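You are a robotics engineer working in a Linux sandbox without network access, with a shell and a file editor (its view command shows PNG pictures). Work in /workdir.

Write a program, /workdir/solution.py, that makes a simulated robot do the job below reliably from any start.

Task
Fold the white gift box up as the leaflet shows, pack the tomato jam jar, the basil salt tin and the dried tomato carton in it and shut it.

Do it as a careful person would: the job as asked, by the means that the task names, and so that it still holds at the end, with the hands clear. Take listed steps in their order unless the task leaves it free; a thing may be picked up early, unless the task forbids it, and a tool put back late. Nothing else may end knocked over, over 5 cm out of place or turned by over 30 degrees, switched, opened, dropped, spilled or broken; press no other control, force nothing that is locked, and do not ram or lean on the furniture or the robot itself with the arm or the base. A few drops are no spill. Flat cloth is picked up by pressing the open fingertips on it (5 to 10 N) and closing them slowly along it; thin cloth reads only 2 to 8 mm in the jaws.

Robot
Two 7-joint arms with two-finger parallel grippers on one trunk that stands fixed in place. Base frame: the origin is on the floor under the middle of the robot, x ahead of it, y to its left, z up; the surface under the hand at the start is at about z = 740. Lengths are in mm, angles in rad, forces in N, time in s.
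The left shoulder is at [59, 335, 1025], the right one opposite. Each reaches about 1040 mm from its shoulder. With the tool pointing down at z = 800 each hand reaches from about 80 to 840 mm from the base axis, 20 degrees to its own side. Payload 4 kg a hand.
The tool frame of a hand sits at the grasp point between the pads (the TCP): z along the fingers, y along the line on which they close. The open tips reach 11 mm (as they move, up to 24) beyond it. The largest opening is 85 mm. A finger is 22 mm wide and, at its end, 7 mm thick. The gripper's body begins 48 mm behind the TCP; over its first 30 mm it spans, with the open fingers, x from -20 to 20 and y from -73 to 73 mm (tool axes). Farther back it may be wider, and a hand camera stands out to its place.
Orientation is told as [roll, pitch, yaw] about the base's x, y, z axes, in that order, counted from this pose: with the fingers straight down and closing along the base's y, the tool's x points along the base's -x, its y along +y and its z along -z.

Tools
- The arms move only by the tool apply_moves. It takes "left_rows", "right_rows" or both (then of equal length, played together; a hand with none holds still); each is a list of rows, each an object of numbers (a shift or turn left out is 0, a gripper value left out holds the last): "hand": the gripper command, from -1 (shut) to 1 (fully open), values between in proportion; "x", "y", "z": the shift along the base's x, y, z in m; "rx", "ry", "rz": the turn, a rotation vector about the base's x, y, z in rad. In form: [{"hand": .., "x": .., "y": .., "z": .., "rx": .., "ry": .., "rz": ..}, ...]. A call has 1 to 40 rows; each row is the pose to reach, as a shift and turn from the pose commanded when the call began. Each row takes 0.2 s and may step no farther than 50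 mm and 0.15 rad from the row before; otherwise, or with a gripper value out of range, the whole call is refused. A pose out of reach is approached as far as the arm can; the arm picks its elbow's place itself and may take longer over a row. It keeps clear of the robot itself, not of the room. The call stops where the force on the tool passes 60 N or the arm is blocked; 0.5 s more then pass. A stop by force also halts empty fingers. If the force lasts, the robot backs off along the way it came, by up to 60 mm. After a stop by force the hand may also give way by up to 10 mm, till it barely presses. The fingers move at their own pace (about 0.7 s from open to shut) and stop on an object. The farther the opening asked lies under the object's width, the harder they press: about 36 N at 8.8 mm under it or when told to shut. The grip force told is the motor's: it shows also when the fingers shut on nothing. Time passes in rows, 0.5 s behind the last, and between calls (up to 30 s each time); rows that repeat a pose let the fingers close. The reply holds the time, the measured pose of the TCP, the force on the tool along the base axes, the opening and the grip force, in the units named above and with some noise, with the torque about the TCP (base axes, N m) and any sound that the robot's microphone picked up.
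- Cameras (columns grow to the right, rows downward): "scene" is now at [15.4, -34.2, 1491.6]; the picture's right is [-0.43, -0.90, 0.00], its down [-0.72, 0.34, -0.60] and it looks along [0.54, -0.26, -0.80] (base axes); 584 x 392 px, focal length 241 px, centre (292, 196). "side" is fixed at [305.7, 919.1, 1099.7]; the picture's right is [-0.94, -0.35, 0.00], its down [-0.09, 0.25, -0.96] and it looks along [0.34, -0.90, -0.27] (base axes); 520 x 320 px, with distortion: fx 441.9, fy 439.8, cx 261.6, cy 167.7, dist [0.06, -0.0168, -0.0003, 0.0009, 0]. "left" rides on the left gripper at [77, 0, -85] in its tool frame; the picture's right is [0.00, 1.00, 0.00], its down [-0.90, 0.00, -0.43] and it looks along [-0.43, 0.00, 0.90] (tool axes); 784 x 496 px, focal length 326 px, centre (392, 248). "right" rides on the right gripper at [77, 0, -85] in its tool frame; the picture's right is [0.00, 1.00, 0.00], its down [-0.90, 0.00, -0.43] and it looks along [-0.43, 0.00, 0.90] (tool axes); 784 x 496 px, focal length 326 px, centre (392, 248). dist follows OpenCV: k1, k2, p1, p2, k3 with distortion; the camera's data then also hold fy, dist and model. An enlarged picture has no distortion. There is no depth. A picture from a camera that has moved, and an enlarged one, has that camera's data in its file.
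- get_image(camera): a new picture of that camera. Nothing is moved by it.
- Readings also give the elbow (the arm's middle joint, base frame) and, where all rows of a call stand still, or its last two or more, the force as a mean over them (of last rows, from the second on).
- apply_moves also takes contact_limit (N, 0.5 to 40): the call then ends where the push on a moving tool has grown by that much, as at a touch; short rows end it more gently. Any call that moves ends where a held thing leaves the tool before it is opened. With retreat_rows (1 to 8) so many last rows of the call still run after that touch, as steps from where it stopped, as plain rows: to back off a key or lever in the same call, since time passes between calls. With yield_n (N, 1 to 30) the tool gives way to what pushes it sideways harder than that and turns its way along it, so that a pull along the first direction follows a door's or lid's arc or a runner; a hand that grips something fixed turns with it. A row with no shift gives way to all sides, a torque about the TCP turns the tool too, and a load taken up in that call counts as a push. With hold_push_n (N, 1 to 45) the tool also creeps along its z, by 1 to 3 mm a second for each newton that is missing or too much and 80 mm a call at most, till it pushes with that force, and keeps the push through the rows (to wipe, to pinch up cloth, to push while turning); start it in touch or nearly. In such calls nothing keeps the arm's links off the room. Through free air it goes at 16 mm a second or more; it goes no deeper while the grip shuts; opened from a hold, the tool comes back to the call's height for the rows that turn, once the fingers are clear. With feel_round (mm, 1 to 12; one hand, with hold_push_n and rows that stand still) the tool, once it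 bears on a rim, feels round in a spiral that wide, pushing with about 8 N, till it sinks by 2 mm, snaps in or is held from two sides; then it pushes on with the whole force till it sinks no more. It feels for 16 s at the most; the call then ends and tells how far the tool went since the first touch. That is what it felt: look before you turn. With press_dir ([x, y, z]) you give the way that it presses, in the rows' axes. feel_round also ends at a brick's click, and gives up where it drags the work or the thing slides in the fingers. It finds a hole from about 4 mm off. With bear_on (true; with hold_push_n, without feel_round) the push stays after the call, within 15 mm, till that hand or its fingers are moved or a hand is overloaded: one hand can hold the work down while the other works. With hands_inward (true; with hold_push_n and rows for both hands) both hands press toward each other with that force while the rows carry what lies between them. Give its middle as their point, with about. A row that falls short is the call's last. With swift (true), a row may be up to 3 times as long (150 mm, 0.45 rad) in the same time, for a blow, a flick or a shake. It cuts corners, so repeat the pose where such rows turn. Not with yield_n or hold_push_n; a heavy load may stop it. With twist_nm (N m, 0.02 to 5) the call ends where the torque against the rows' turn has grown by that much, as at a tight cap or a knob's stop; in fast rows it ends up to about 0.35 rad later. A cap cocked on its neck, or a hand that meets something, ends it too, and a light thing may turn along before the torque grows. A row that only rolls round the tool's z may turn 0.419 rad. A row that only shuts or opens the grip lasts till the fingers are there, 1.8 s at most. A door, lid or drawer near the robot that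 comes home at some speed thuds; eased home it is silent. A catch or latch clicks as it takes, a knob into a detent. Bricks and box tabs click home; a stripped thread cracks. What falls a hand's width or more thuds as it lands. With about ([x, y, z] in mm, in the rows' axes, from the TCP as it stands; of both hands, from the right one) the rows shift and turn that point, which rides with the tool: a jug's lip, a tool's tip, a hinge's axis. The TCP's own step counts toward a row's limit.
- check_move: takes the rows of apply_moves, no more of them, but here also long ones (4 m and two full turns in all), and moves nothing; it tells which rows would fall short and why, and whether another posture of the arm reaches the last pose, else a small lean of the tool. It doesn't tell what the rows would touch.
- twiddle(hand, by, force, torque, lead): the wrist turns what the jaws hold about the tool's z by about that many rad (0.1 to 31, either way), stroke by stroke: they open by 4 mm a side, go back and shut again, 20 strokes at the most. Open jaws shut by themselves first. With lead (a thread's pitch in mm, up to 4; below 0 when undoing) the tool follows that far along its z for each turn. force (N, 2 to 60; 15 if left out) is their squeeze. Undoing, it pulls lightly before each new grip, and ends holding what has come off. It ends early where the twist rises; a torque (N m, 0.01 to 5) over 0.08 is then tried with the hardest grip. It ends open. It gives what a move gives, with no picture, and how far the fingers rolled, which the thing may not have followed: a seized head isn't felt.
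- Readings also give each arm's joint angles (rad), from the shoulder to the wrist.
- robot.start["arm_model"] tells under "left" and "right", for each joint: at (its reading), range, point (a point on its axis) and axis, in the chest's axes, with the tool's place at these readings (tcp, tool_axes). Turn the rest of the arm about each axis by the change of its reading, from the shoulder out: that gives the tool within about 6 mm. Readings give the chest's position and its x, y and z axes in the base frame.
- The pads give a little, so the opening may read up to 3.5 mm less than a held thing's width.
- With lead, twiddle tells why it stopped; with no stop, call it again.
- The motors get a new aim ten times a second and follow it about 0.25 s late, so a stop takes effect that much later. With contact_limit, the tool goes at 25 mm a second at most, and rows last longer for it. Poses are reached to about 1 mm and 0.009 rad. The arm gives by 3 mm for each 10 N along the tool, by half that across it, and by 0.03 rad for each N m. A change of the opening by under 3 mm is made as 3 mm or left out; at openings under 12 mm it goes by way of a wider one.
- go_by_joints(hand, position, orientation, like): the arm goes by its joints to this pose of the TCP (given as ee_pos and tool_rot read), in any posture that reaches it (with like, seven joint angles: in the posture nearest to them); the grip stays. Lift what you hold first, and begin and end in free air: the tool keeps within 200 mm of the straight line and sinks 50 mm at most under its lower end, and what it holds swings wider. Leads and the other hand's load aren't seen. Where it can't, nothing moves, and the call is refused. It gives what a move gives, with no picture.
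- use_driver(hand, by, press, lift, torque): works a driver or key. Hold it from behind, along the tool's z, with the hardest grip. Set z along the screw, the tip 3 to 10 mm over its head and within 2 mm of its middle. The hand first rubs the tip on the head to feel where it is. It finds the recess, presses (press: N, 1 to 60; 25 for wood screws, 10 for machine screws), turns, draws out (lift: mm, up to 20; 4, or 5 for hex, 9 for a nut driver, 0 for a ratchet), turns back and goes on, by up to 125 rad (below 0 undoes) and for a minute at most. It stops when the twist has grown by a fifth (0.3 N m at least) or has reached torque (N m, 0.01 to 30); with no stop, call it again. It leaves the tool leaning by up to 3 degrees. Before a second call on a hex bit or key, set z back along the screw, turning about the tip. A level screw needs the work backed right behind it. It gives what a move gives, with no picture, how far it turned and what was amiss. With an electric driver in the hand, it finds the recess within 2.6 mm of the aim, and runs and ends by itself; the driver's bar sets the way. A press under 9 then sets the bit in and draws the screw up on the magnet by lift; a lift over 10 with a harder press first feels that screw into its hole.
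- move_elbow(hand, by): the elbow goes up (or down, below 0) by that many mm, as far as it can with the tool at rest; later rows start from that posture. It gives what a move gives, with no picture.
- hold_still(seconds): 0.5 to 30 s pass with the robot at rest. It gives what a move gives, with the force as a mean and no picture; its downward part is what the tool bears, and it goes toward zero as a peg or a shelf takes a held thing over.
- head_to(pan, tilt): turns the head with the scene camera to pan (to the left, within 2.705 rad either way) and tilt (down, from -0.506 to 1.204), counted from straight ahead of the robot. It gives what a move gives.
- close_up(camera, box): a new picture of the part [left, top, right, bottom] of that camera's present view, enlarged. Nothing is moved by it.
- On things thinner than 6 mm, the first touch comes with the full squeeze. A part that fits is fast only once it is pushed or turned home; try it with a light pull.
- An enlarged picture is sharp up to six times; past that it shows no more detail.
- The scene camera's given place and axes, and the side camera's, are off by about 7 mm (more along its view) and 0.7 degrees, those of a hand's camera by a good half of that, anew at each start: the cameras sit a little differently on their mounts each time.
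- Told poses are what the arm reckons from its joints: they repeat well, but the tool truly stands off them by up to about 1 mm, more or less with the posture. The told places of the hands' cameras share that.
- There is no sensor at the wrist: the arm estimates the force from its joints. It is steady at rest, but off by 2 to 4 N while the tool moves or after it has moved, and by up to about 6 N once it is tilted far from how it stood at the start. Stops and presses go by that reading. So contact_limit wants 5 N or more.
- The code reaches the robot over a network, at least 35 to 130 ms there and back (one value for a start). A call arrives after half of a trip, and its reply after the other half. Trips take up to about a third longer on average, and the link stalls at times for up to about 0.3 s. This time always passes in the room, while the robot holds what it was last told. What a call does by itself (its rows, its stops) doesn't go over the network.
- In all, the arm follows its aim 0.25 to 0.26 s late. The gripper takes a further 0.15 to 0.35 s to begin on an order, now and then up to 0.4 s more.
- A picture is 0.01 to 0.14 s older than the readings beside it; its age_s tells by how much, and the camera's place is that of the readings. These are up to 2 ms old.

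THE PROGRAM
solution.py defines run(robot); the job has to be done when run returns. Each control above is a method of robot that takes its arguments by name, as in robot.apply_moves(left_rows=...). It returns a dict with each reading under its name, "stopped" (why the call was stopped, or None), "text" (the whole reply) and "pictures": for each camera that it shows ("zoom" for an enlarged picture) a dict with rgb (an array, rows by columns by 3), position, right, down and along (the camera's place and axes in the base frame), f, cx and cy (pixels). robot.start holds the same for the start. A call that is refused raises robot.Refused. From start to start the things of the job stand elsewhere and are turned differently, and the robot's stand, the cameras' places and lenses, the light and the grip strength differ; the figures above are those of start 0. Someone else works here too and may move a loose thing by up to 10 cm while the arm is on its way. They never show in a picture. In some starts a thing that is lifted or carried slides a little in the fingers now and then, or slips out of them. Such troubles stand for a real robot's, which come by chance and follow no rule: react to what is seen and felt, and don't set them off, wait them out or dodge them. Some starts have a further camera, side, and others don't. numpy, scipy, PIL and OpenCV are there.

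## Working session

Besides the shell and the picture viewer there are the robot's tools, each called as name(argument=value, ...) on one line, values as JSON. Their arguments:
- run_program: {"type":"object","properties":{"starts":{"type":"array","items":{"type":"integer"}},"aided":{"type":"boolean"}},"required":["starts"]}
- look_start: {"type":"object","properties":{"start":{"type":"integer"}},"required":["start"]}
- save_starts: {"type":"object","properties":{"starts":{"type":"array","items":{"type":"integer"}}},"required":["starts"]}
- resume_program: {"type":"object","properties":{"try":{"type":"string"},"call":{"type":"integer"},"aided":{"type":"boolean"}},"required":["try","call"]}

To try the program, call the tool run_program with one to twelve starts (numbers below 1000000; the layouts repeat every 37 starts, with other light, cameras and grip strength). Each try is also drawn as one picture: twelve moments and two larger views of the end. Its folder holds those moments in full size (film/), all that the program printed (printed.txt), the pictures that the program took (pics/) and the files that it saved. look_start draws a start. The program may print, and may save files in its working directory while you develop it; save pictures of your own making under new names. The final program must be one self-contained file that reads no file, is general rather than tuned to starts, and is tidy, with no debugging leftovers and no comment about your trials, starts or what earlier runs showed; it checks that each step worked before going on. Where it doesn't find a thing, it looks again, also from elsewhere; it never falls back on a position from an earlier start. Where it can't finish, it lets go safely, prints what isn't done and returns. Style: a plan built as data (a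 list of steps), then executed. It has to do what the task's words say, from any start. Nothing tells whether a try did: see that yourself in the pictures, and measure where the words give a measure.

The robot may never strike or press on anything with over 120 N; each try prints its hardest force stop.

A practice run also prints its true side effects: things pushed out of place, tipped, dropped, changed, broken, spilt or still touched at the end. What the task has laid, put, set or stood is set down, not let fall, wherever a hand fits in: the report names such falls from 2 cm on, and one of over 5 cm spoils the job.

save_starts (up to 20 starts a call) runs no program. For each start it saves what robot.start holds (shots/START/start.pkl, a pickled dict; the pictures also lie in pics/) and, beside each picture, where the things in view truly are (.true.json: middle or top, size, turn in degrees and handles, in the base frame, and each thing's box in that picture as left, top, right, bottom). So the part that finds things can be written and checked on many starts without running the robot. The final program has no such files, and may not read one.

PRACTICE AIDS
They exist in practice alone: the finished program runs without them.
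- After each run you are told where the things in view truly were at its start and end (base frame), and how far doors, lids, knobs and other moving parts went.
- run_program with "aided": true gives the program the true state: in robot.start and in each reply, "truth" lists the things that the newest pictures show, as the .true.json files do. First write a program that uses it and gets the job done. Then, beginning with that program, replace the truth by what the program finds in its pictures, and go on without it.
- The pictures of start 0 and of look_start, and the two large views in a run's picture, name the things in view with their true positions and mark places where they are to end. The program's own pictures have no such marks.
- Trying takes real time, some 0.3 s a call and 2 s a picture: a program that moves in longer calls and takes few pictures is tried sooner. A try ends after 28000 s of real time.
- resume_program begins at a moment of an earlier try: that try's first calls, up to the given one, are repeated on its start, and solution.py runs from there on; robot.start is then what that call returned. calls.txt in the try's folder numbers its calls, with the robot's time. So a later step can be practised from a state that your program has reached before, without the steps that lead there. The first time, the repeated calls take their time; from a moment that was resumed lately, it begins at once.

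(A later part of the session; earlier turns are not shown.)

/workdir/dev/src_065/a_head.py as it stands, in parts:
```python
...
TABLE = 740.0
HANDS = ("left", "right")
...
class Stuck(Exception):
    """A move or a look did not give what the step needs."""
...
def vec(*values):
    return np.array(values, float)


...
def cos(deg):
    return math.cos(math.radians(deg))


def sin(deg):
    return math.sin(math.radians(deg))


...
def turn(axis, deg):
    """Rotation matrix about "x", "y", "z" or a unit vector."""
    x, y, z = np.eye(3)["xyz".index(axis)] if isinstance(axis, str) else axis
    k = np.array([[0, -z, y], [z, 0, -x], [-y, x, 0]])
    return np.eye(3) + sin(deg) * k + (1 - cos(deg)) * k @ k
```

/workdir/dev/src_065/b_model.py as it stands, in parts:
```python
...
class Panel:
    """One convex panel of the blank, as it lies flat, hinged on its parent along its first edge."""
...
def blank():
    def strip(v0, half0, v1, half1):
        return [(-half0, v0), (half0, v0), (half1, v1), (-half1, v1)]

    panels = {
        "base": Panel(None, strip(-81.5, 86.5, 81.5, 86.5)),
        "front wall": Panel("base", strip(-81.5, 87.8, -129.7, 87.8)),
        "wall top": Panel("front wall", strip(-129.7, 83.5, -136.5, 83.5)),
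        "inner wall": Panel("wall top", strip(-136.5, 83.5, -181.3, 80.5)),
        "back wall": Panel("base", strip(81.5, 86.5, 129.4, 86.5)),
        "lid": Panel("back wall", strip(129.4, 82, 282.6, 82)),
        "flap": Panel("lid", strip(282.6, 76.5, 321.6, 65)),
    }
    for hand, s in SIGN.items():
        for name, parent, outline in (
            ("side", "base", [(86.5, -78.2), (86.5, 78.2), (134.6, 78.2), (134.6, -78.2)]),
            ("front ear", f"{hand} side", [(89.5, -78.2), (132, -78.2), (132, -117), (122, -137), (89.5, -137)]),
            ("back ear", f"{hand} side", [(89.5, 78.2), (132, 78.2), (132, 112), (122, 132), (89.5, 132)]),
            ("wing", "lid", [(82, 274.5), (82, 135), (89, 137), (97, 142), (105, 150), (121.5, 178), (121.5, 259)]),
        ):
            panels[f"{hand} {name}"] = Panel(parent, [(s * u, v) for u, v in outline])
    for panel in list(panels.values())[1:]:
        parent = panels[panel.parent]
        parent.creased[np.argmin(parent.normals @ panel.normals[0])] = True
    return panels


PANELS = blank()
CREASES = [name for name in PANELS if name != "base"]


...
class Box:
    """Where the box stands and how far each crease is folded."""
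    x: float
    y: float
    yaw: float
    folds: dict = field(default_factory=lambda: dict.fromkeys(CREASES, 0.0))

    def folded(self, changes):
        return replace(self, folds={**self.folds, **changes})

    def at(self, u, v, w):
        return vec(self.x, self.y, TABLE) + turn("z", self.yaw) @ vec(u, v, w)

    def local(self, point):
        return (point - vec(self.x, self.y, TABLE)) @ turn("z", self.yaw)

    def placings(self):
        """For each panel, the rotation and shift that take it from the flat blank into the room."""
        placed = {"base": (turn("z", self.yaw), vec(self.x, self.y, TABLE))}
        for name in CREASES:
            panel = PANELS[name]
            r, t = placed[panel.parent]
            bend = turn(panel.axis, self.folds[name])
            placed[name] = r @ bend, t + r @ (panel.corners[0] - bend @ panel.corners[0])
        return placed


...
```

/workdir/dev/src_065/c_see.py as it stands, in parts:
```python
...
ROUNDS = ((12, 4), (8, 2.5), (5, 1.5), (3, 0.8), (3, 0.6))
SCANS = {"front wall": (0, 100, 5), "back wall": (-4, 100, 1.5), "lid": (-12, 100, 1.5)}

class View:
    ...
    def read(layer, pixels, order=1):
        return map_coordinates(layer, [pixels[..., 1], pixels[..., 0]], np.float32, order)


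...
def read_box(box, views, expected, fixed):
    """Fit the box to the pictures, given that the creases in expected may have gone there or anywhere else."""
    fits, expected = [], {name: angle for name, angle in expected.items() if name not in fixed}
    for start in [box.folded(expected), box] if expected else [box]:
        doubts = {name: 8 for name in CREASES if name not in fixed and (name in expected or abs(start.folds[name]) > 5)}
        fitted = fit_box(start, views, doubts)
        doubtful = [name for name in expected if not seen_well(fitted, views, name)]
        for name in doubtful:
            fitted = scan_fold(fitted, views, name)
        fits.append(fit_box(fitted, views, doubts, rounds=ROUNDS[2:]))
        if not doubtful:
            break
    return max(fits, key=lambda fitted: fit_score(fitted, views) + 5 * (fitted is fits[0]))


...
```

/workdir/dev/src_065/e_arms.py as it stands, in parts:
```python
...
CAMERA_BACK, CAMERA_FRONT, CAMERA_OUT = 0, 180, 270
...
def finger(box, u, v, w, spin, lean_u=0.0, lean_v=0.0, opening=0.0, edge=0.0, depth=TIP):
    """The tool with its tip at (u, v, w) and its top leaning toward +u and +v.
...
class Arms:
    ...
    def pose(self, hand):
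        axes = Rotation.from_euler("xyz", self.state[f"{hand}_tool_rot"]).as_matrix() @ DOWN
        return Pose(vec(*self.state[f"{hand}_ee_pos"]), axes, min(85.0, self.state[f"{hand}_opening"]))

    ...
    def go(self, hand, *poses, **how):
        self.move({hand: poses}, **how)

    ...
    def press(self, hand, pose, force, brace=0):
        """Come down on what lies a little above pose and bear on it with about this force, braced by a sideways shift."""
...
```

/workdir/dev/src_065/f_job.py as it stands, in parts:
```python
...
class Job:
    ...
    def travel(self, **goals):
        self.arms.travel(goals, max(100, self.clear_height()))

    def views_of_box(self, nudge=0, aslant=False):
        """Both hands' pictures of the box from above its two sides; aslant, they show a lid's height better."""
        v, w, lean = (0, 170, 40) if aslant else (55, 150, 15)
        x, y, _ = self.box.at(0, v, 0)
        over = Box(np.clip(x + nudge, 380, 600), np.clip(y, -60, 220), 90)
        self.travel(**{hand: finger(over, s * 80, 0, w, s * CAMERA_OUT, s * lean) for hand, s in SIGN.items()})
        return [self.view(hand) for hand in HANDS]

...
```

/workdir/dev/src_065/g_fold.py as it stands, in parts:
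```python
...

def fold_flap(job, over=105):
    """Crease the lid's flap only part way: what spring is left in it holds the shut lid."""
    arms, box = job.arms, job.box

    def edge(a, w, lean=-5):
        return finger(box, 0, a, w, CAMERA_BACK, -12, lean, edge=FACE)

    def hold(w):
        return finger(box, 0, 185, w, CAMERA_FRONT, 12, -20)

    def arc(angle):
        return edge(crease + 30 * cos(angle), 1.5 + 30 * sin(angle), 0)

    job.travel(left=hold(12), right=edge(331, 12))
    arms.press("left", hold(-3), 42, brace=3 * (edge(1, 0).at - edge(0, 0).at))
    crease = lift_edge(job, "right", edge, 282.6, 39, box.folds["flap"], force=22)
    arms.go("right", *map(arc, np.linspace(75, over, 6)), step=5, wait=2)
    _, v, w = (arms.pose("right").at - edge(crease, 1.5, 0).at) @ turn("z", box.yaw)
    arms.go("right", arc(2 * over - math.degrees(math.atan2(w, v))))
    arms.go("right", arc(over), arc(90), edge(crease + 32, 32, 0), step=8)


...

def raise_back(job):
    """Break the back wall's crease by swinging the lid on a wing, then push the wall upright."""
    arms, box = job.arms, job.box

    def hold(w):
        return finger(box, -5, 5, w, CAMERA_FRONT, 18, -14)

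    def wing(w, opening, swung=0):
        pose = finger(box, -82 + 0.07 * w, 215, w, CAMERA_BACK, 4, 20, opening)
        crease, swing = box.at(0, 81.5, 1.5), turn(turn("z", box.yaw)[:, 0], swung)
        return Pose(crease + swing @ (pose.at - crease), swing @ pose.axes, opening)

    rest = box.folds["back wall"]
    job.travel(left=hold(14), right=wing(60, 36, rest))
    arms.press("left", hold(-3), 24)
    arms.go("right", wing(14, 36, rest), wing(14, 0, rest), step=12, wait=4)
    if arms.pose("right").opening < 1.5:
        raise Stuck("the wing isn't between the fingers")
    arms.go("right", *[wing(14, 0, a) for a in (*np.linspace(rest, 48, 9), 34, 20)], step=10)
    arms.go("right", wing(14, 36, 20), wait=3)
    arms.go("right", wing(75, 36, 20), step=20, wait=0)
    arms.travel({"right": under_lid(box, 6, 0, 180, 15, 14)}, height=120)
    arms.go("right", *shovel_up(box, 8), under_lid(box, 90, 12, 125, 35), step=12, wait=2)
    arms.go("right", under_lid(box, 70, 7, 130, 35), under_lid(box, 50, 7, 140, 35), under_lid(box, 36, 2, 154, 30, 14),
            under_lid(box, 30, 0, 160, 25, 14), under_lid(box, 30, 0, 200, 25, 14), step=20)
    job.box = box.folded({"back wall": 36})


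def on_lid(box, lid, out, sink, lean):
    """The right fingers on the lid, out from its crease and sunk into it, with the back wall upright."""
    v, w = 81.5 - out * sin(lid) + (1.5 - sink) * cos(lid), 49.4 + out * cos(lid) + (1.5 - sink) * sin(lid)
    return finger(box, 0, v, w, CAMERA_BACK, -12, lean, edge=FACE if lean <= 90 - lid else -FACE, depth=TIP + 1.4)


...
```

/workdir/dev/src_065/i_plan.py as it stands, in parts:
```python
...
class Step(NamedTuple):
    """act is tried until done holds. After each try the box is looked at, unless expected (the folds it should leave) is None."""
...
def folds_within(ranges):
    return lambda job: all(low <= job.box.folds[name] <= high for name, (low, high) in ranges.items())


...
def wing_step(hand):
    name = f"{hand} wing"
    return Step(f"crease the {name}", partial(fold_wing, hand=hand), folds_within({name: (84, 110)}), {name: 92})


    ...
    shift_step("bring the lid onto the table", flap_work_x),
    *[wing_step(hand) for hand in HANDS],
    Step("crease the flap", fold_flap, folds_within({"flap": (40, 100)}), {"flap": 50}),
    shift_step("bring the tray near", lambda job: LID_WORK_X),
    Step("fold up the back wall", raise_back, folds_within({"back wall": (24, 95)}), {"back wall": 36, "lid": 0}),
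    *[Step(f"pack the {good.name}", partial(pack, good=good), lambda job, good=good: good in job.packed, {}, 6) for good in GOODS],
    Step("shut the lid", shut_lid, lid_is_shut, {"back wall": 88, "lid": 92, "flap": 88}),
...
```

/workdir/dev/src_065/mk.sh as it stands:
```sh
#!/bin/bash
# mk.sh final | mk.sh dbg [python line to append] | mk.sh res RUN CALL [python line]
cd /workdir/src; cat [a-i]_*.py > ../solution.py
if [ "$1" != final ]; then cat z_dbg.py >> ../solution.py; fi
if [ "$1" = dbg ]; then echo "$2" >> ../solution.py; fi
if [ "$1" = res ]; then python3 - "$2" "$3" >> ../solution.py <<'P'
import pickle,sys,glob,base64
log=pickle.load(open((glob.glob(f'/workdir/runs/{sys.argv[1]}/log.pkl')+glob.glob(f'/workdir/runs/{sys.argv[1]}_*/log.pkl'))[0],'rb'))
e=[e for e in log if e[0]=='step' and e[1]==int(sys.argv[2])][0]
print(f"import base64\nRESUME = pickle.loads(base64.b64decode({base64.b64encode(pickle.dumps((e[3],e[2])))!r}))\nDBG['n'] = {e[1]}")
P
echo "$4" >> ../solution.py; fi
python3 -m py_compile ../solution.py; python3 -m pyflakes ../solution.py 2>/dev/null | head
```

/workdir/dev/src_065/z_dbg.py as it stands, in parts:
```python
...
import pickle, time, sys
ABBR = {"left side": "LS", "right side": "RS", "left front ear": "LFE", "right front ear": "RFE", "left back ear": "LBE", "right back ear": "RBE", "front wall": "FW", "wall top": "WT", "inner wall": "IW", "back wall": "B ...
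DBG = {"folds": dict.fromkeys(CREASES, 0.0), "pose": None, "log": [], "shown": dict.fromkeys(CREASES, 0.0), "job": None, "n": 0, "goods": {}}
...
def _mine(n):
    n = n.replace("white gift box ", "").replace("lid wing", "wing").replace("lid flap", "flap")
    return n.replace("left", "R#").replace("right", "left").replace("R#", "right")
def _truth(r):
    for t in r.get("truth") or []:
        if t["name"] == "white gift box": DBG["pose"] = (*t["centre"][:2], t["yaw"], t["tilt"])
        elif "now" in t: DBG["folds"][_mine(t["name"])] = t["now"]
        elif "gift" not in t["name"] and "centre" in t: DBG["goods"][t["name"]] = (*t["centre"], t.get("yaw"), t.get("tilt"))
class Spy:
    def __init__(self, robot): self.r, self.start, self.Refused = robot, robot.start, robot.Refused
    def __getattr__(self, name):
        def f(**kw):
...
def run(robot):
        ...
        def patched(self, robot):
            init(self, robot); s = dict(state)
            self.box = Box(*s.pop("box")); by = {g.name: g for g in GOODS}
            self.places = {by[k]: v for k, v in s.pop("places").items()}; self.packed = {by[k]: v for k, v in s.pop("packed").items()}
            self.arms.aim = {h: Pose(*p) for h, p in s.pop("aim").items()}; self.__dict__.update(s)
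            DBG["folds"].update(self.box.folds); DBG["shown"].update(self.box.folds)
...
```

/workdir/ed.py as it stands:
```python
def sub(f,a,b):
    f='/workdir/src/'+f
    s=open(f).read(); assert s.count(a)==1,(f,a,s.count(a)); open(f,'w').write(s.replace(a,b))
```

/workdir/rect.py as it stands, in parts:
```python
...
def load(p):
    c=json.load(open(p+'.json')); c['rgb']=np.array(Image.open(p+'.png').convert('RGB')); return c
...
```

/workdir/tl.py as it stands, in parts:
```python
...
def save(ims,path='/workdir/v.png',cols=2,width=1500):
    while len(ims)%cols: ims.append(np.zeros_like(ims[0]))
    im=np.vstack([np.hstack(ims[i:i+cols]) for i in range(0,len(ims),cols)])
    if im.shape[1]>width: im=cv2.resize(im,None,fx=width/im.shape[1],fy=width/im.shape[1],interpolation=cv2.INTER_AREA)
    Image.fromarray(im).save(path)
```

```bash
cd /workdir; ls; ls dev | head -80; ls runs | head -20; find . -iname "*leaf*" | head; ls runs/001*/pics | head -30; cat tl.py
```

```text
__pycache__
dev
ed.py
geo.py
pics
prof.py
rect.py
runs
shots
solution.py
src
start0
summ.py
t1.py
t2.py
t3.py
t4.py
t5.py
t_col.py
t_flat.py
t_goods.py
t_goods2.py
tl.py
tl_add.py
topm.py
v.png
dbg.py
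e1.py
e10.py
e11.py
e12.py
e2.py
e3.py
e4.py
e5.py
e6.py
e7.py
e8.py
e9.py
lib.py
mk.sh
ops.py
ops_ok47.py
roll_exp.py
roll_ok.py
sol_054.py
src_054
src_057
src_060
src_065
003_start7
004_start19
005_start19
006_start19
007_start19
008_start19
009_start19
010_start4
011_start4
012_start4
013_start4
014_start4
015_start4
016_start4
017_start4
018_start4
019_start4
020_start4
021_start4
022_start4
import pickle,json,glob,sys,os,numpy as np,cv2,time
from PIL import Image
src="".join(open(f).read() for f in sorted(glob.glob('/workdir/src/[a-i]_*.py')))
exec(src)
def pic(path):
    d=json.load(open(path.replace('.png','.json'))); d['rgb']=np.array(Image.open(path).convert('RGB')); return d
def rundir(r): return glob.glob(f'/workdir/runs/{r[0]:03d}_start{r[1]}' if isinstance(r,tuple) else f'/workdir/runs/{int(r):03d}_*')[0]
def log(r): return pickle.load(open(rundir(r)+'/log.pkl','rb'))
def pics(r):
    """list of (n, camera, pose, folds, goods, path)"""
    L=[e for e in log(r) if e[0]=='pic']
    P=sorted(glob.glob(rundir(r)+'/pics/*.png'),key=lambda p:int(os.path.basename(p).split('_')[0]))
    return L,P[-len(L):]
def draw(p,view,box,reach=3,scale=2):
    im=cv2.resize(p['rgb'],None,fx=scale,fy=scale,interpolation=cv2.INTER_CUBIC)
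    index,flat,pixels,per_mm,miss=match_edges(box,view,reach)
    for q,m in zip(pixels,miss):
        cv2.circle(im,tuple(int(round((c+0.5)*scale-0.5)) for c in q),2,(0,200,0) if abs(m)<1.5 else (255,0,0),-1)
    return im
def save(ims,path='/workdir/v.png',cols=2,width=1500):
    while len(ims)%cols: ims.append(np.zeros_like(ims[0]))
    im=np.vstack([np.hstack(ims[i:i+cols]) for i in range(0,len(ims),cols)])
    if im.shape[1]>width: im=cv2.resize(im,None,fx=width/im.shape[1],fy=width/im.shape[1],interpolation=cv2.INTER_AREA)
    Image.fromarray(im).save(path)ls: cannot access 'runs/001*/pics': No such file or directory
```

View /workdir/start0/pics/000_side.png

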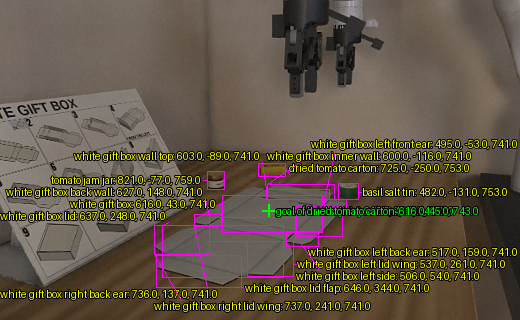

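```bash
cd /workdir; ls pics start0/pics; ls runs/003_start7 runs/003_start7/pics | head -40; cat dev/e1.py | head -40; cat dev/e2.py | head -40
```

```text
pics:

start0/pics:
000_left.json
000_left.png
000_right.json
000_right.png
000_scene.json
000_scene.png
000_side.json
000_side.png
runs/003_start7:
calls.txt
film
film.png
pics
printed.txt
solution.py

runs/003_start7/pics:
000_left.json
000_left.png
000_right.json
000_right.png
000_scene.json
000_scene.png
000_side.json
000_side.png
002_zoom.json
002_zoom.png
003_zoom.json
003_zoom.png
004_zoom.json
004_zoom.png
005_zoom.json
005_zoom.png
006_zoom.json
006_zoom.png
007_zoom.json
007_zoom.png
010_left.json
010_left.png
011_side.json
011_side.png

def run(robot):
    g = Rig(robot); F = true_frame(robot.start); L=["left"]
    robot.get_image(camera="side")
    g.move(left=[F.tip(150, 0, 60, 90, grip=SHUT)], right=[F.tip(-60, 0, 60, 0, lean_u=-20, grip=SHUT)])
    g.move(left=[F.tip(150, 0, 10, 90)], right=[F.tip(-60, 0, 10, 0, lean_u=-20)], wait=2)
    g.move(right=[F.tip(-60, 0, -12, 0, lean_u=-20)], step=3, wait=3)
    def trial(h,s,name, spin, lean, grip, off, pre, w0, step):
        P=lambda u,w: F.tip(s*u,0,w,spin,lean_u=s*lean,grip=grip,off=off)
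        p,r=g.cmd[h]
        mv=lambda path,**k: g.move(**{h:path},**k)
        mv([(p+vec(0,0,30),r),P(142,40),P(142,8)],wait=3)
        mv([P(142,w0),P(134.6-pre,w0)],step=3,wait=1)
        out=[]
        for th in (0,10,20,30,40,50,60,70):
            t=math.radians(th)
            if th: mv([P(86.5+(48.1-pre)*math.cos(t),1.5+w0+(48-pre)*math.sin(t))],step=step)
            p,r=g.pose(h); q=F.local(p+r@vec(*off)); f=F.R.T@g.force(h); a=truth(g.last)[name]["now"]
            out.append(f"u{q[0]:.1f} w{q[2]:.1f} f{f[0]:.0f},{f[2]:.0f} a{a:.1f}")
        print(name," | ".join(out), g.last["stopped"] or "")
        mv([P(110,60),P(160,60),P(160,10)],step=15); show(g,"off",F,hands=[h])
    trial("left",1,"right side",90,-5,SHUT,(11,0,24),9,-0.5,3)
    for th in (75, 90, 105, 120, 135):
        t = math.radians(th)
        w = {60:12, 75:22, 135:25}.get(th,30)
        reach = 48*math.cos(t)+1.5 if th<90 else (w-1.5)/math.tan(t)+1.5/math.sin(t)
        g.move(left=[F.tip(150, 0, w, 90),F.tip(86.5 + reach + 11, 0, w, 90)], step=6, wait=2); show(g, f"th{th}", F, hands=L)
        g.move(left=[F.tip(150, 0, w, 90)], step=10, wait=1); show(g, f"off", F, hands=L)
    g.call("hold_still", seconds=20); show(g, "still", F, hands=L)
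    g.move(left=[F.tip(150, 0, 90, 90),F.tip(30, 0, 90, 90,lean_u=15)],right=[F.tip(-60, 0, 80, 0, lean_u=-20),F.tip(-130, 0, 80, 0)])
    g.move(left=[F.tip(30, 0, 10, 90,lean_u=15)]); g.move(left=[F.tip(30, 0, -12, 90,lean_u=15)],step=3)
    F=true_frame(g.last)
    trial("right",-1,"left side",0,4,OPEN,(0,-42.5,11),9,-0.5,3)
    robot.get_image(camera="side")

def run(robot):
    g = Rig(robot); F = true_frame(robot.start)
    posture(g)
    g.call("get_image", camera="scene")
    drag(g, F, Frame(470, 170, 90)); F = true_frame(g.last); print(F.o,F.yaw)
    for s in (1,-1):
        fold_side(g, F, s); F = true_frame(g.last)
    for s in (1,-1):
        fold_ear(g, F, s, -1); F = true_frame(g.last)
    travel(g, left=F.tip(200,0,120,270), right=F.tip(-200,0,120,-270))
    show(g,"end",F,"scene")
```

```bash
cd /workdir; python3 -c "
from tl import *
ims=[cv2.resize(np.array(Image.open(f'runs/003_start7/pics/00{i}_zoom.png').convert('RGB')),(700,470)) for i in range(2,8)]
save(ims,cols=2,width=1400)
"; cat runs/003_start7/calls.txt | head
```

```text
1 2.3 s apply_moves
2 2.4 s close_up
3 2.5 s close_up
4 2.6 s close_up
5 2.8 s close_up
6 2.9 s close_up
7 3.0 s close_up
8 7.5 s go_by_joints
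9 7.6 s get_image
10 7.8 s get_image
```

View /workdir/v.png

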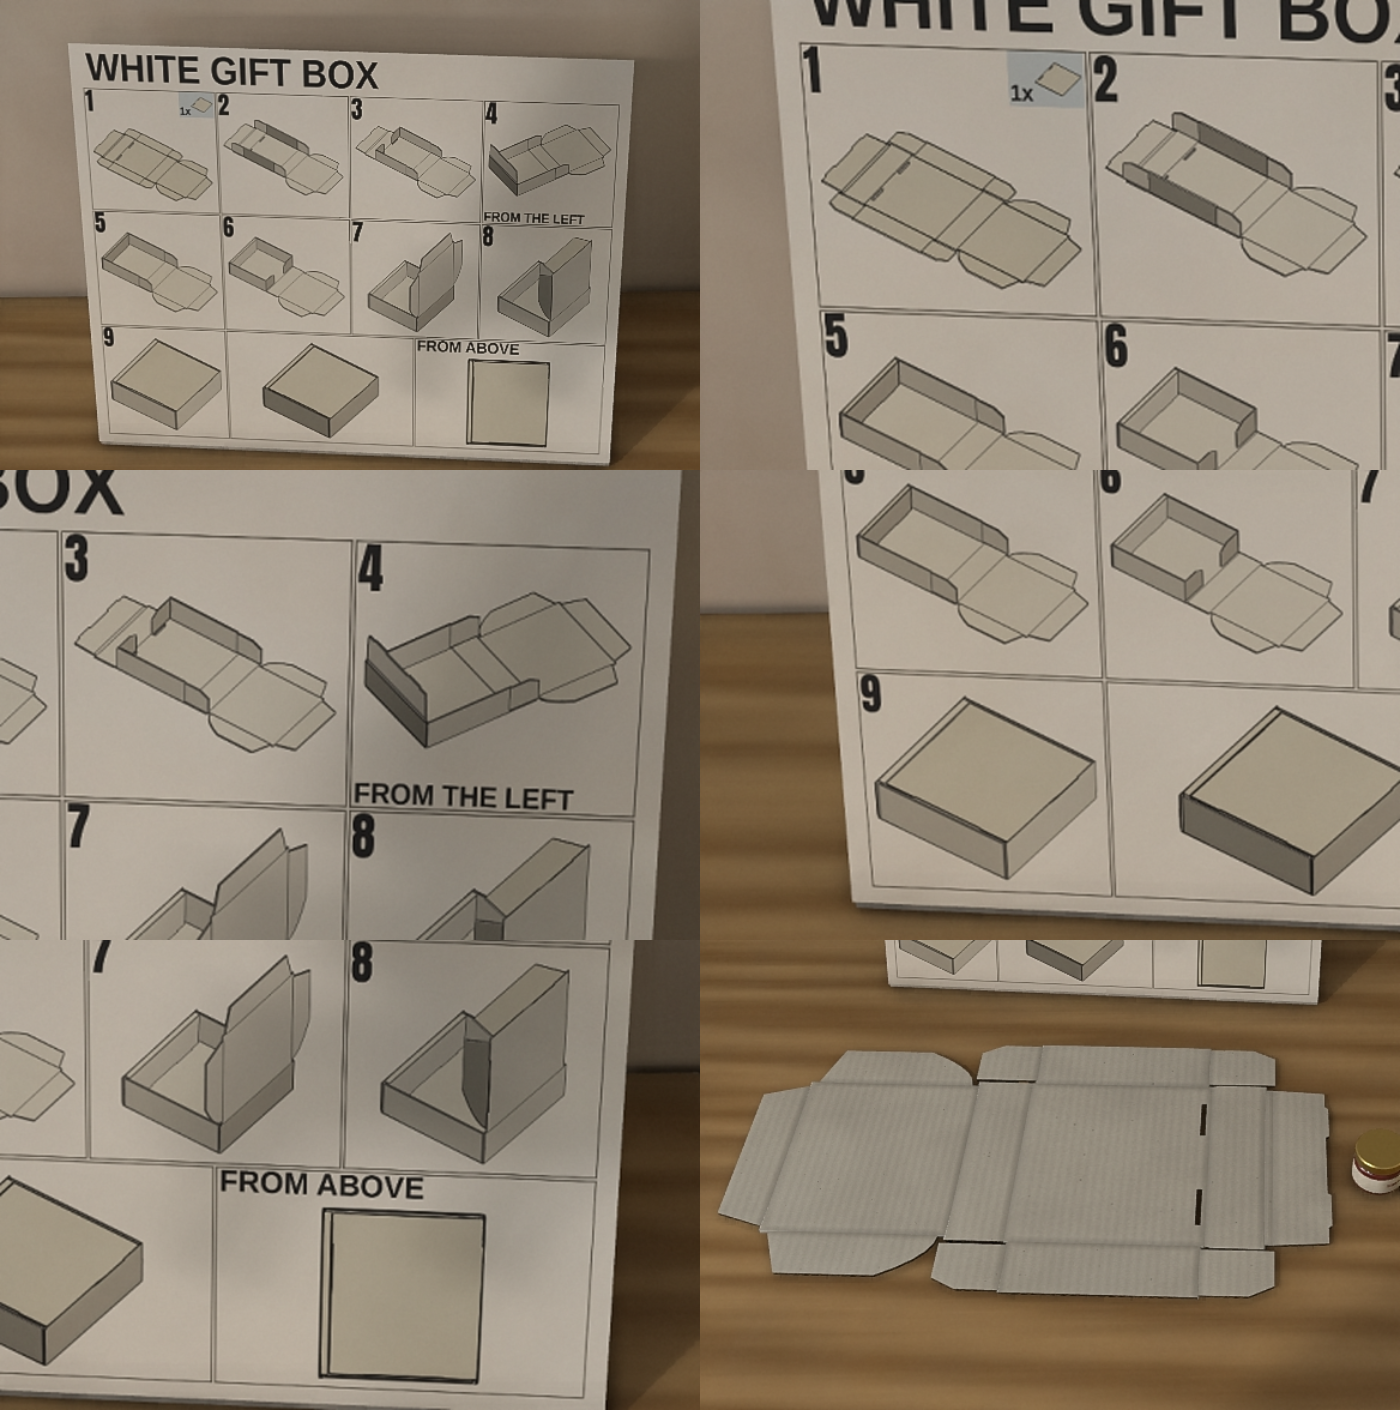

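```bash
cd /workdir
cat runs/065_start95222/steps.txt; for d in runs/065_*; do echo $d $(grep "onto the table" $d/steps.txt | cut -c1-70); done; cat src/x_exp.py; cat ed.py
```

```text
13 t=31 find the blank x1  look 577,80,98.3  err -2.6,-3.0,0.3 ag424/507
20 t=46  to the work place x1  look 484,173,90.5  err -3.5,-2.5,-0.5 ag448/496
29 t=66 k the hand cameras x1
45 t=94 d up the left side x1  look 490,178,90.4 LS=83 LFE=-36 LBE=-37 err -1.2,-1.4,-0.6 ag469/548
61 t=122  up the right side x1  look 491,178,90.6 RS=83 RFE=-34 RBE=-36 err -0.8,-1.1,-0.4 ag502/601
68 t=141 the left front ear x1  look 492,178,90.5 LFE=86 err -1.2,-1.0,-0.5 ag491/584
75 t=160 he right front ear x1  look 492,178,90.5 RFE=90 err -1.1,-0.9,-0.5 ag478/568
87 t=197 ase the inner wall x1  look 489,180,90.3 IW=38 err -0.8,-1.2,-0.7 ag462/569
111 t=255  the front wall in x1  look 492,181,90.0 FW=90 err -1.0,-1.5,-1.0 ag256/460
118 t=273  the left back ear x1  look 492,182,90.1 LBE=90 err -0.7,-1.3,-0.9 ag363/453
125 t=291 the right back ear x1  look 493,182,90.2 RBE=91 err -1.2,-1.3,-0.8 ag387/444
136 t=312 d the table's edge x1
149 t=334 lid onto the table x1  look 668,170,89.8  err -1.1,-1.9,-0.2 ag346/448
164 t=362 ease the left wing x1  look 670,173,89.9 LW=94 err -0.9,-1.7,-0.1 ag385/478
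180 t=391 ase the right wing x1  look 671,174,90.0 RW=95 err -2.0,-1.6,-0.0 ag387/501
199 t=435 crease the flap x1  look 674,173,89.6 FL=56 err -0.8,-1.6,-0.4 ag392/497
211 t=460 ring the tray near x1  look 547,170,89.7  err -1.3,-1.5,-0.3 FL:49!56 ag378/492
226 t=512 d up the back wall x1  look 548,170,89.5 BW=36 LID=-2 err -1.4,-1.1,-0.5 ag296/368
256 t=566 the tomato jam jar x1  look 548,170,89.5  err -1.4,-1.2,-0.5 ag288/368
294 t=631 the basil salt tin x1  look 548,170,89.5  err -1.5,-1.2,-0.5 FL:61!56 ag270/370
325 t=684 ried tomato carton x1  look 548,170,89.6  err -1.5,-0.8,-0.4 ag310/367
356 t=752 shut the lid x1  look 551,169,89.8 BW=87 LID=93 FL=43 err -0.3,-2.3,-0.2 FL:43!86 LBE:74!90 RBE:73!90 ag268/464
runs/065_start149595 137 t=309 lid onto the table x1 look 570,169,90.3 err -0.0,0.3,0.3 a
runs/065_start151127 135 t=303 lid onto the table x1 look 569,171,89.2 err 0.1,-1.3,-0.8
runs/065_start155004 136 t=304 lid onto the table x1 look 570,169,89.9 err 1.1,-0.1,-0.1
runs/065_start17736 148 t=334 lid onto the table x1 look 621,169,90.5 err -0.5,0.9,0.5 a
runs/065_start217508 169 t=353 lid onto the table x1 look 568,170,90.1 err -1.4,0.6,0.1 a
runs/065_start225518 147 t=321 lid onto the table x1 look 619,171,89.8 err -0.7,-0.4,-0.2
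runs/065_start282384 155 t=326 lid onto the table x1 look 571,170,90.2 err 0.5,-1.1,0.2 a
runs/065_start284503 141 t=310 lid onto the table x1 look 570,170,89.7 err -0.4,-0.9,-0.3
runs/065_start31562 160 t=346 lid onto the table x1 look 569,170,90.4 err 0.4,0.8,0.4 ag
runs/065_start321481 146 t=332 lid onto the table x1 look 618,170,89.7 err -0.6,0.3,-0.3
runs/065_start68762 151 t=339 lid onto the table x1 look 668,171,90.0 err -2.2,-0.5,-0.0
runs/065_start95222 149 t=334 lid onto the table x1 look 668,170,89.8 err -1.1,-1.9,-0.2
_sw = swing_lid; CNT = [0]
_g = Arms.go
def go(self, hand, *poses, **how):
    _g(self, hand, *poses, **how)
    f = sys._getframe(1)
    if f.f_code.co_name == "swing_lid":
        CNT[0] += 1
        if CNT[0] == 6: raise Stuck("test abort")
Arms.go = go
OVERRIDE=False
def sub(f,a,b):
    f='/workdir/src/'+f
    s=open(f).read(); assert s.count(a)==1,(f,a,s.count(a)); open(f,'w').write(s.replace(a,b))
```

```bash
cd /workdir; sed -n '/== bring the lid onto/,/== pack the tomato/p' runs/065_start95222/moves.txt | cut -c1-220 | grep -v "lift_edge\|bend_over" | head -70; python3 - <<'E'
import pickle
s=pickle.load(open(sorted(__import__('glob').glob('/workdir/shots/*/start.pkl'))[0],'rb'))
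print(s['arm_model']['left'])
E
```

```text
== bring the lid onto the table
140 t=318.3 shift_tray:965 L[0.7,-78.1,69.2] e1.1 f[1,1,4] o36.0/0 R[-219.9,60.1,150.1] e0.4 f[2,2,0] elb-193 box494,183,91,0
141 t=321.8 shift_tray:966 L[0.5,-78.4,24.1] e0.6 f[1,2,4] o9.6/21 R[-219.9,60.1,150.1] e0.4 f[2,2,0] elb-193 box492,183,90,0
142 t=326.0 shift_tray:969 L[-11.9,-255.3,24.1] e0.7 f[1,1,4] o9.6/21 R[-219.9,60.1,150.1] e0.4 f[2,2,0] elb-193 box669,172,90,0
143 t=328.1 shift_tray:971 L[0.7,-78.1,24.2] e0.8 f[1,1,4] o29.6/0 R[-208.4,236.6,150.1] e0.4 f[2,2,0] elb-193 box669,172,90,0 WT=86
144 t=329.4 shift_tray:972 L[0.9,-77.7,79.2] e1.3 f[0,1,2] o29.6/0 R[-208.4,236.6,150.1] e0.4 f[2,2,0] elb-193 box669,172,90,0
147 t=334.0 views_of_box:679 L[80.5,70.5,149.3] e1.0 f[1,2,3] R[-80.1,70.3,149.3] e0.7 f[2,2,1] elb-110 box669,172,90,0
  look 668,170,89.8  err -1.1,-1.9,-0.2 ag346/448
== crease the left wing
150 t=338.6 fold_up:853 L[142.7,215.4,12.1] e1.5 f[2,2,2] R[7.6,215.4,11.6] e0.7 f[0,1,-2] elb-58 box669,172,90,0
151 t=340.1 press:593 L[142.5,215.5,12.6] e1.2 f[2,2,2] R[9.0,214.4,7.0] e10.1 f[-4,3,15] elb-57 box670,172,90,0
152 t=341.9 press:599 L[142.3,215.8,12.9] e1.2 f[2,2,2] R[11.9,212.3,6.7] e25.8 f[-14,8,38] elb-55 box672,175,90,0
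162 t=362.1 views_of_box:679 L[81.2,67.9,149.4] e1.3 f[0,1,2] R[-80.7,68.3,149.1] e1.3 f[3,1,0] elb-110 box671,175,90,0
  look 670,173,89.9 LW=94 err -0.9,-1.7,-0.1 ag385/478
== crease the right wing
165 t=365.6 fold_up:853 L[-7.2,215.3,11.7] e0.8 f[0,0,2] R[-141.0,215.2,12.5] e0.7 f[1,1,0] elb-33 box671,175,90,0
166 t=367.1 press:593 L[-7.3,215.0,6.0] e9.1 f[4,5,25] R[-141.0,215.6,13.0] e0.8 f[1,1,0] elb-33 box671,175,90,0
167 t=368.5 press:599 L[-7.3,215.0,5.8] e17.4 f[11,10,42] R[-141.2,215.8,13.1] e0.9 f[1,1,0] elb-33 box671,175,90,0
178 t=391.3 views_of_box:679 L[80.9,70.4,149.6] e0.9 f[1,1,3] R[-80.5,70.1,149.1] e1.0 f[1,2,1] elb-109 box673,176,90,0
  look 671,174,90.0 RW=95 err -2.0,-1.6,-0.0 ag387/501
== crease the flap
182 t=404.2 fold_flap:992 L[0.5,184.7,11.4] e0.9 f[-2,-1,1] R[-0.9,341.8,12.8] e0.9 f[2,2,0] elb-136 box673,176,90,0
183 t=405.6 press:593 L[0.7,184.7,6.2] e9.2 f[0,3,23] R[-1.0,341.8,13.2] e1.0 f[2,2,0] elb-136 box673,176,90,0
184 t=407.1 press:599 L[0.7,184.7,5.8] e17.5 f[2,3,39] R[-1.1,342.0,13.3] e1.1 f[2,2,0] elb-136 box673,176,90,0
193 t=420.6 fold_flap:995 L[-0.1,175.0,5.7] e21.2 f[1,-8,31] R[1.3,272.0,40.3] e10.2 f[-1,2,13] elb-146 box683,174,90,0 FL=105
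194 t=421.7 fold_flap:997 L[-0.1,175.0,5.7] e21.2 f[1,-8,32] R[1.3,271.9,40.2] e10.1 f[0,2,13] elb-146 box683,174,90,0
195 t=423.7 fold_flap:998 L[-0.1,175.0,5.7] e21.2 f[1,-8,32] R[-0.6,314.8,31.9] e0.5 f[1,1,0] elb-136 box683,174,90,0 FL=56
197 t=434.6 views_of_box:679 L[80.6,70.9,150.2] e0.5 f[1,0,2] R[-80.6,70.7,149.8] e0.5 f[1,2,-1] elb-108 box675,175,90,0
  look 674,173,89.6 FL=56 err -0.8,-1.6,-0.4 ag392/497
== bring the tray near
202 t=444.1 shift_tray:965 L[1.0,-77.6,70.4] e1.1 f[1,2,2] o36.0/0 R[-219.9,59.7,148.9] e1.1 f[1,2,-1] elb-175 box675,175,90,0
203 t=447.7 shift_tray:966 L[0.9,-77.7,23.7] e1.0 f[2,2,4] o9.6/20 R[-219.8,59.7,148.9] e1.1 f[1,2,-1] elb-175 box673,175,90,0 IW=95
204 t=451.2 shift_tray:969 L[-3.1,48.0,24.2] e0.7 f[1,0,2] o9.6/21 R[-219.8,59.7,148.9] e1.1 f[1,2,-1] elb-175 box548,172,90,0
205 t=453.2 shift_tray:971 L[0.7,-78.2,24.3] e0.7 f[1,0,2] o29.6/0 R[-216.0,-64.8,148.9] e1.1 f[1,2,-1] elb-175 box548,172,90,0 WT=84
206 t=454.6 shift_tray:972 L[1.1,-78.2,80.6] e1.2 f[2,2,0] o29.6/0 R[-216.0,-64.8,148.9] e1.1 f[1,2,-1] elb-175 box548,172,90,0
209 t=460.0 views_of_box:679 L[81.0,54.9,149.8] e0.9 f[0,2,1] R[-80.1,55.3,149.3] e0.8 f[2,1,-1] elb-117 box548,172,90,0
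  look 547,170,89.7  err -1.3,-1.5,-0.3 FL:49!56 ag378/492
== fold up the back wall
213 t=472.3 raise_back:1030 L[-4.1,4.7,14.0] e1.0 f[1,1,4] R[-78.9,215.1,59.5] e1.2 f[0,1,1] o36.0/0 elb-99 box548,172,90,0
214 t=473.8 press:593 L[-4.1,5.1,5.3] e8.3 f[2,8,19] R[-78.9,215.3,59.9] e1.1 f[1,1,1] o36.0/0 elb-100 box548,172,90,0
215 t=475.0 press:599 L[-4.1,5.0,5.2] e13.1 f[3,11,27] R[-78.9,215.5,59.9] e1.2 f[1,1,1] o36.0/0 elb-100 box548,172,90,0
216 t=478.4 raise_back:1032 L[-4.2,4.9,5.1] e13.0 f[3,11,27] R[-81.3,215.2,14.0] e0.4 f[3,2,0] o3.2/16 elb-74 box548,172,90,0
217 t=484.1 raise_back:1035 L[-4.5,3.5,5.3] e13.2 f[2,9,26] R[-81.9,202.6,58.6] e0.9 f[1,2,0] o3.6/16 elb-142 box549,171,90,0 LID=2
218 t=485.9 raise_back:1036 L[-4.5,3.4,5.3] e13.2 f[2,9,26] R[-82.0,202.9,58.8] e1.0 f[1,1,0] o36.0/0 elb-142 box549,171,90,0 LID=-1
219 t=487.3 raise_back:1037 L[-4.6,3.3,5.3] e13.2 f[2,9,26] R[-77.6,182.5,116.3] e1.1 f[1,1,-2] o36.0/0 elb-159 box549,171,90,0 BW=10
220 t=489.8 raise_back:1038 L[-4.6,3.3,5.3] e13.2 f[2,9,26] R[3.1,316.1,7.8] e0.7 f[2,1,0] elb-59 box549,171,90,0
221 t=497.0 raise_back:1039 L[-4.7,3.1,5.3] e13.2 f[2,8,26] R[-0.9,66.7,164.9] e1.3 f[3,3,-1] elb-135 box550,171,90,0 BW=90 LID=10
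222 t=501.1 raise_back:1040 L[-4.7,3.1,5.3] e13.2 f[2,8,26] R[2.9,302.0,107.0] e1.1 f[3,1,-2] elb-112 box550,171,90,0 BW=34
224 t=512.5 views_of_box:679 L[80.9,55.5,149.7] e0.9 f[-1,0,3] R[-81.1,54.3,149.6] e1.1 f[1,1,0] elb-112 box549,171,90,0 LID=0
  look 548,170,89.5 BW=36 LID=-2 err -1.4,-1.1,-0.5 ag296/368
== pack the tomato jam jar
{'at': [-0.13299, 0.52674, -0.76445, 1.35525, 0.36076, 1.4008, 2.51886], 'range': [[-3.05433, 3.05433], [-2.19911, 2.19911], [-3.05433, 3.05433], [0.03491, 2.53073], [-3.05433, 3.05433], [-2.04204, 2.04204], [-3.05433, 3.05433]], 'point': [[60.0, 330.0, -128.4], [59.3, 335.3, 0.0], [163.3, 355.7, 181.9], [264.9, 364.6, 365.9], [428.6, 239.7, 332.8], [513.2, 178.6, 314.9], [513.1, 178.5, 147.4]], 'axis': [[0.0, 0.0, -1.0], [-0.1327, 0.9912, 0.0], [0.4983, 0.0667, 0.8645], [0.4973, 0.7947, -0.348], [0.8003, -0.5751, -0.1696], [0.5835, 0.8121, -0.0001], [-0.0004, 0.0002, -1.0]], 'slides': [False, False, False, False, False, False, False], 'tcp': [513.0, 178.6, 5.4], 'tool_axes': [[-1.0, 0.0003, 0.0004], [0.0003, 1.0, 0.0002], [-0.0004, 0.0002, -1.0]]}
```

```bash
cd /workdir; PYTHONPATH=/workdir python3 - <<'E'
from ed import sub
sub('b_model.py','"base": Panel(None, strip(-81.5, 86.5, 81.5, 86.5)),','"base": Panel(None, strip(81.5, 86.5, -81.5, 86.5)),')
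sub('b_model.py','CREASES = [name for name in PANELS if name != "base"]\n','')
sub('b_model.py','''    """Where the box stands and how far each crease is folded."""''','''    """Where the box stands and how far each panel is folded up.

    The base and the back wall both count from the table: the box can rock on the crease between them.
    """''')
sub('b_model.py','dict.fromkeys(CREASES, 0.0)','dict.fromkeys(PANELS, 0.0)')
sub('b_model.py','''        placed = {"base": (turn("z", self.yaw), vec(self.x, self.y, TABLE))}
        for name in CREASES:
            panel = PANELS[name]
            r, t = placed[panel.parent]
''','''        placed, lying = {}, (turn("z", self.yaw), vec(self.x, self.y, TABLE))
        for name, panel in PANELS.items():
            r, t = lying if name in ("base", "back wall") else placed[panel.parent]
''')
sub('c_see.py','for name in CREASES if name not in fixed','for name in PANELS if name not in fixed')
sub('c_see.py','SCANS = {"front wall"','SCANS = {"base": (0, 100, 2), "front wall"')
sub('z_dbg.py','ABBR = {','CREASES = list(PANELS)\nABBR = {"base": "TIP", ')
sub('z_dbg.py','''        elif "gift" not in t["name"]''','''        elif "gift" not in t["name"]''')
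E
grep -n CREASES src/[a-i]_*.py; python3 - <<'E'
import json,glob
f=sorted(glob.glob('/workdir/shots/*/pics/*scene*.true.json'))[0]
for t in json.load(open(f)) if isinstance(json.load(open(f)),list) else json.load(open(f))['things']:
    if 'back wall' in t['name'] or t['name']=='white gift box' or t['name'].endswith('lid'): print(t)
E
```

```text
{'name': 'white gift box', 'centre': [616.0, 43.0, 741.0], 'size': [173.0, 163.0, 3.0], 'yaw': -6.0, 'tilt': 0, 'foot_top_z': [740.0, 743.0], 'box': [177, 185, 228, 234]}
{'name': 'white gift box back wall', 'centre': [627.0, 148.0, 741.0], 'moves': 'turns', 'axis': [0.99, -0.1, 0.0], 'pivot': [624.0, 124.0, 741.0], 'now': -0.0, 'shut_open': [90.0, 0.0], 'box': [163, 196, 180, 238]}
{'name': 'white gift box lid', 'centre': [637.0, 248.0, 741.0], 'moves': 'turns', 'axis': [0.99, -0.1, 0.0], 'pivot': [629.0, 172.0, 741.0], 'now': 0.0, 'shut_open': [90.0, 0.0], 'box': [116, 200, 165, 252]}
```

```bash
cd /workdir; PYTHONPATH=/workdir python3 - <<'E'
from ed import sub
sub('z_dbg.py','''        if t["name"] == "white gift box": DBG["pose"] = (*t["centre"][:2], t["yaw"], t["tilt"])
        elif "now" in t: DBG["folds"][_mine(t["name"])] = t["now"]
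''','''        if t["name"] == "white gift box":
            tip = math.degrees(math.asin(np.clip((t["centre"][2] - 741.5) / 81.5, 0, 1))); tip = t["tilt"] if abs(tip - t["tilt"]) < 8 or tip > 60 else 0
            d = 81.5 * (1 - cos(tip)); DBG["folds"]["base"] = tip
            DBG["pose"] = (t["centre"][0] + d * sin(t["yaw"]), t["centre"][1] - d * cos(t["yaw"]), t["yaw"], t["tilt"])
        elif "now" in t: DBG["folds"][_mine(t["name"])] = t["now"] - DBG["folds"]["base"] * t["name"].endswith("back wall")
''')
sub('z_dbg.py','self.box = Box(*s.pop("box")); by','self.box = Box(*s.pop("box")); self.box.folds.setdefault("base", 0.0); by')
s=open('/workdir/src/g_fold.py').read()
a=s.index('def raise_back(job):'); b=s.index('def on_lid(')
s=s[:a]+s[b:]
new='''def fold_back(job):
    """Fold the back wall's crease square: the left hand pins the wall on the table, and the right swings the tray up."""
    arms, box = job.arms, job.box
    rest = box.folds["base"]

    def side(swung, opening, back=0):
        v, w = 81.5 - 112 * cos(swung) + 30 * sin(swung), 1.5 + 112 * sin(swung) + 30 * cos(swung)
        return finger(box, -86.5, v, w, CAMERA_BACK, 0, 15 + 0.4 * swung, opening, depth=14 + back)

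    def pin(v, w):
        return finger(box, -8, v, w, CAMERA_BACK, 25, 20)

    job.travel(left=pin(112, 14), right=side(rest, 30, 45))
    arms.press("left", pin(112, -3), 30)
    arms.go("right", side(rest, 30), side(rest, 0), step=12, wait=4)
    if arms.pose("right").opening < 1.5:
        raise Stuck("the side isn't between the fingers")
    arms.go("right", *[side(a, 0) for a in np.linspace(rest, 30, 6)], step=6)
    arms.go("left", pin(114, 14), pin(205, 14), pin(205, -3), step=12)
    for a in (45, 60, 75, 90, 75, 60, 45):
        arms.go("right", side(a, 0), step=8)
    arms.go("right", side(45, 24), wait=3)
    arms.go("right", side(45, 24, 60), step=20, wait=0)
    arms.go("left", pin(205, 30), step=10, wait=3)
    job.box = box.folded({"base": 40})


'''
a=s.index('def fold_flap(')
s=s[:a]+new+s[a:]
open('/workdir/src/g_fold.py','w').write(s)
sub('i_plan.py','''    Step("fold up the back wall", raise_back, folds_within({"back wall": (24, 95)}), {"back wall": 36, "lid": 0}),
''','')
sub('i_plan.py','''    *[wing_step(hand) for hand in HANDS],
''','''    Step("fold the back wall", fold_back, lambda job: job.box.folds["base"] + job.box.folds["back wall"] > 24, {"base": 40, "back wall": 0, "lid": 0}),
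    *[wing_step(hand) for hand in HANDS],
''')
sub('f_job.py','''        v, w, lean = (0, 170, 40) if aslant else (55, 150, 15)
''','''        v, w, lean = (0, 170, 40) if aslant else (150, 170, 15) if self.box.folds["base"] > 10 else (55, 150, 15)
''')
E
cd src; ./mk.sh res 065_start95222 149 'OVERRIDE=False; UNTIL="crease the flap"'
```

```text
(no output)
```

resume_program(try="runs/065_start95222", call=149, aided=true)

```text
start 95222: the program ran to its end; ended at 398 s after 30 calls; force stops 0; side effects: none; picture: runs/066_start95222/film.png
truly, at the start (base frame, mm): white gift box middle [580.0, 83.0, 741.0], turned 98.0 degrees; tomato jam jar middle [849.0, -31.0, 759.0], turned 105.0 degrees; white gift box inside top [578.0, 82.0, 743.0], turned 98.0 degrees; basil salt tin middle [788.0, -170.0, 753.0], turned -85.0 degrees; dried tomato carton middle [616.0, -236.0, 753.0], turned 145.0 degrees; white gift box right back ear middle [460.0, 177.0, 741.0], turned to 0.0 degrees (shut 90.0, open 0.0); white gift box right side middle [564.0, 192.0, 741.0], turned to 0.0 degrees (shut 90.0, open 0.0); white gift box back wall middle [476.0, 67.0, 741.0], turned to -0.0 degrees (shut 90.0, open 0.0); white gift box right lid wing middle [358.0, 152.0, 741.0], turned to 0.0 degrees (shut 90.0, open 0.0); white gift box left back ear middle [492.0, -42.0, 741.0], turned to 0.0 degrees (shut 90.0, open 0.0); white gift box right front ear middle [670.0, 208.0, 741.0], turned to -0.0 degrees (shut 90.0, open 0.0); white gift box left lid wing middle [388.0, -47.0, 741.0], turned to 0.0 degrees (shut 90.0, open 0.0); white gift box left side middle [596.0, -27.0, 741.0], turned to 0.0 degrees (shut 90.0, open 0.0); white gift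 box lid middle [376.0, 53.0, 741.0], turned to -0.0 degrees (shut 90.0, open 0.0); white gift box front wall middle [685.0, 98.0, 741.0], turned to -0.0 degrees (shut 90.0, open 0.0); white gift box wall top middle [712.0, 102.0, 741.0], turned to -0.0 degrees (shut 90.0, open 0.0)
truly, at the end (base frame, mm): white gift box middle [666.0, 171.0, 741.0], turned 90.0 degrees; tomato jam jar middle [849.0, -31.0, 759.0], turned 105.0 degrees; white gift box inside top [664.0, 171.0, 743.0], turned 90.0 degrees; basil salt tin middle [788.0, -170.0, 753.0], turned -85.0 degrees; dried tomato carton middle [616.0, -236.0, 753.0], turned 145.0 degrees; white gift box right lid wing middle [469.0, 272.0, 797.0], turned to 0.2 degrees (shut 90.0, open 0.0); white gift box left lid wing middle [468.0, 72.0, 797.0], turned to 0.2 degrees (shut 90.0, open 0.0); white gift box left back ear middle [587.0, 112.0, 766.0], turned to 89.6 degrees (shut 90.0, open 0.0); white gift box lid middle [471.0, 172.0, 795.0], turned to -1.1 degrees (shut 90.0, open 0.0); white gift box lid flap middle [385.0, 172.0, 836.0], turned to 0.0 degrees (shut 90.0, open 0.0); white gift box right back ear middle [587.0, 231.0, 766.0], turned to 88.8 degrees (shut 90.0, open 0.0); white gift box left side middle [665.0, 84.0, 766.0], turned to 89.6 degrees (shut 90.0, open 0.0); white gift box back wall middle [562.0, 171.0, 752.0], turned to 26.3 degrees (shut 90.0, open 0.0); white gift box right side middle [666.0, 258.0, 766.0], turned to 89.1 degrees (shut 90.0, open 0.0); white gift box left front ear middle [744.0, 113.0, 766.0], turned to 89.6 degrees (shut 90.0, open 0.0); white gift box wall top middle [744.0, 170.0, 790.0], turned to 85.6 degrees (shut 90.0, open 0.0)
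truly, parts that move: white gift box right back ear turns from 90 (shut) to 0 (open) degrees: 0 at the start, -75.5 to 171.8 on the way, 88.8 at the end; white gift box right side turns from 90 (shut) to 0 (open) degrees: 0 at the start, 0 to 160.7 on the way, 89.1 at the end; white gift box back wall turns from 90 (shut) to 0 (open) degrees: -0 at the start, -2.3 to 87 on the way, 26.3 at the end; white gift box right lid wing turns from 90 (shut) to 0 (open) degrees: 0 at the start, 0 to 0.2 on the way, 0.2 at the end; white gift box left back ear turns from 90 (shut) to 0 (open) degrees: 0 at the start, -72.8 to 172 on the way, 89.6 at the end; white gift box right front ear turns from 90 (shut) to 0 (open) degrees: -0 at the start, -75.6 to 165.9 on the way, 89.6 at the end; white gift box left lid wing turns from 90 (shut) to 0 (open) degrees: 0 at the start, 0 to 0.2 on the way, 0.2 at the end; white gift box left side turns from 90 (shut) to 0 (open) degrees: 0 at the start, 0 to 160 on the way, 89.6 at the end
  ! 168 views_of_box:680 left hand out of reach, approached as far as the arm can: row 2 (row 2: joint 6, 7 at its end (1 is at the shoulder); short by 2.0 mm and 0.105 rad)
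  ! 171 back_off:643 left hand out of reach, approached as far as the arm can: row 3 (row 3: joint 6, 7 at its end (1 is at the shoulder); short by 10.0 mm and 0.0 rad)
  ! 172 views_of_box:680 left hand out of reach, approached as far as the arm can: row 1 (row 1: joint 6, 7 at its end (1 is at the shoulder); short by 19.0 mm and 0.122 rad)
  ! 176 views_of_box:680 left hand out of reach, approached as far as the arm can: row 1 (row 1: joint 6, 7 at its end (1 is at the shoulder); short by 24.0 mm and 0.122 rad)
fold the back wall: the box can't be made out
Not done: fold the back wall; crease the left wing; crease the right wing; crease the flap
```

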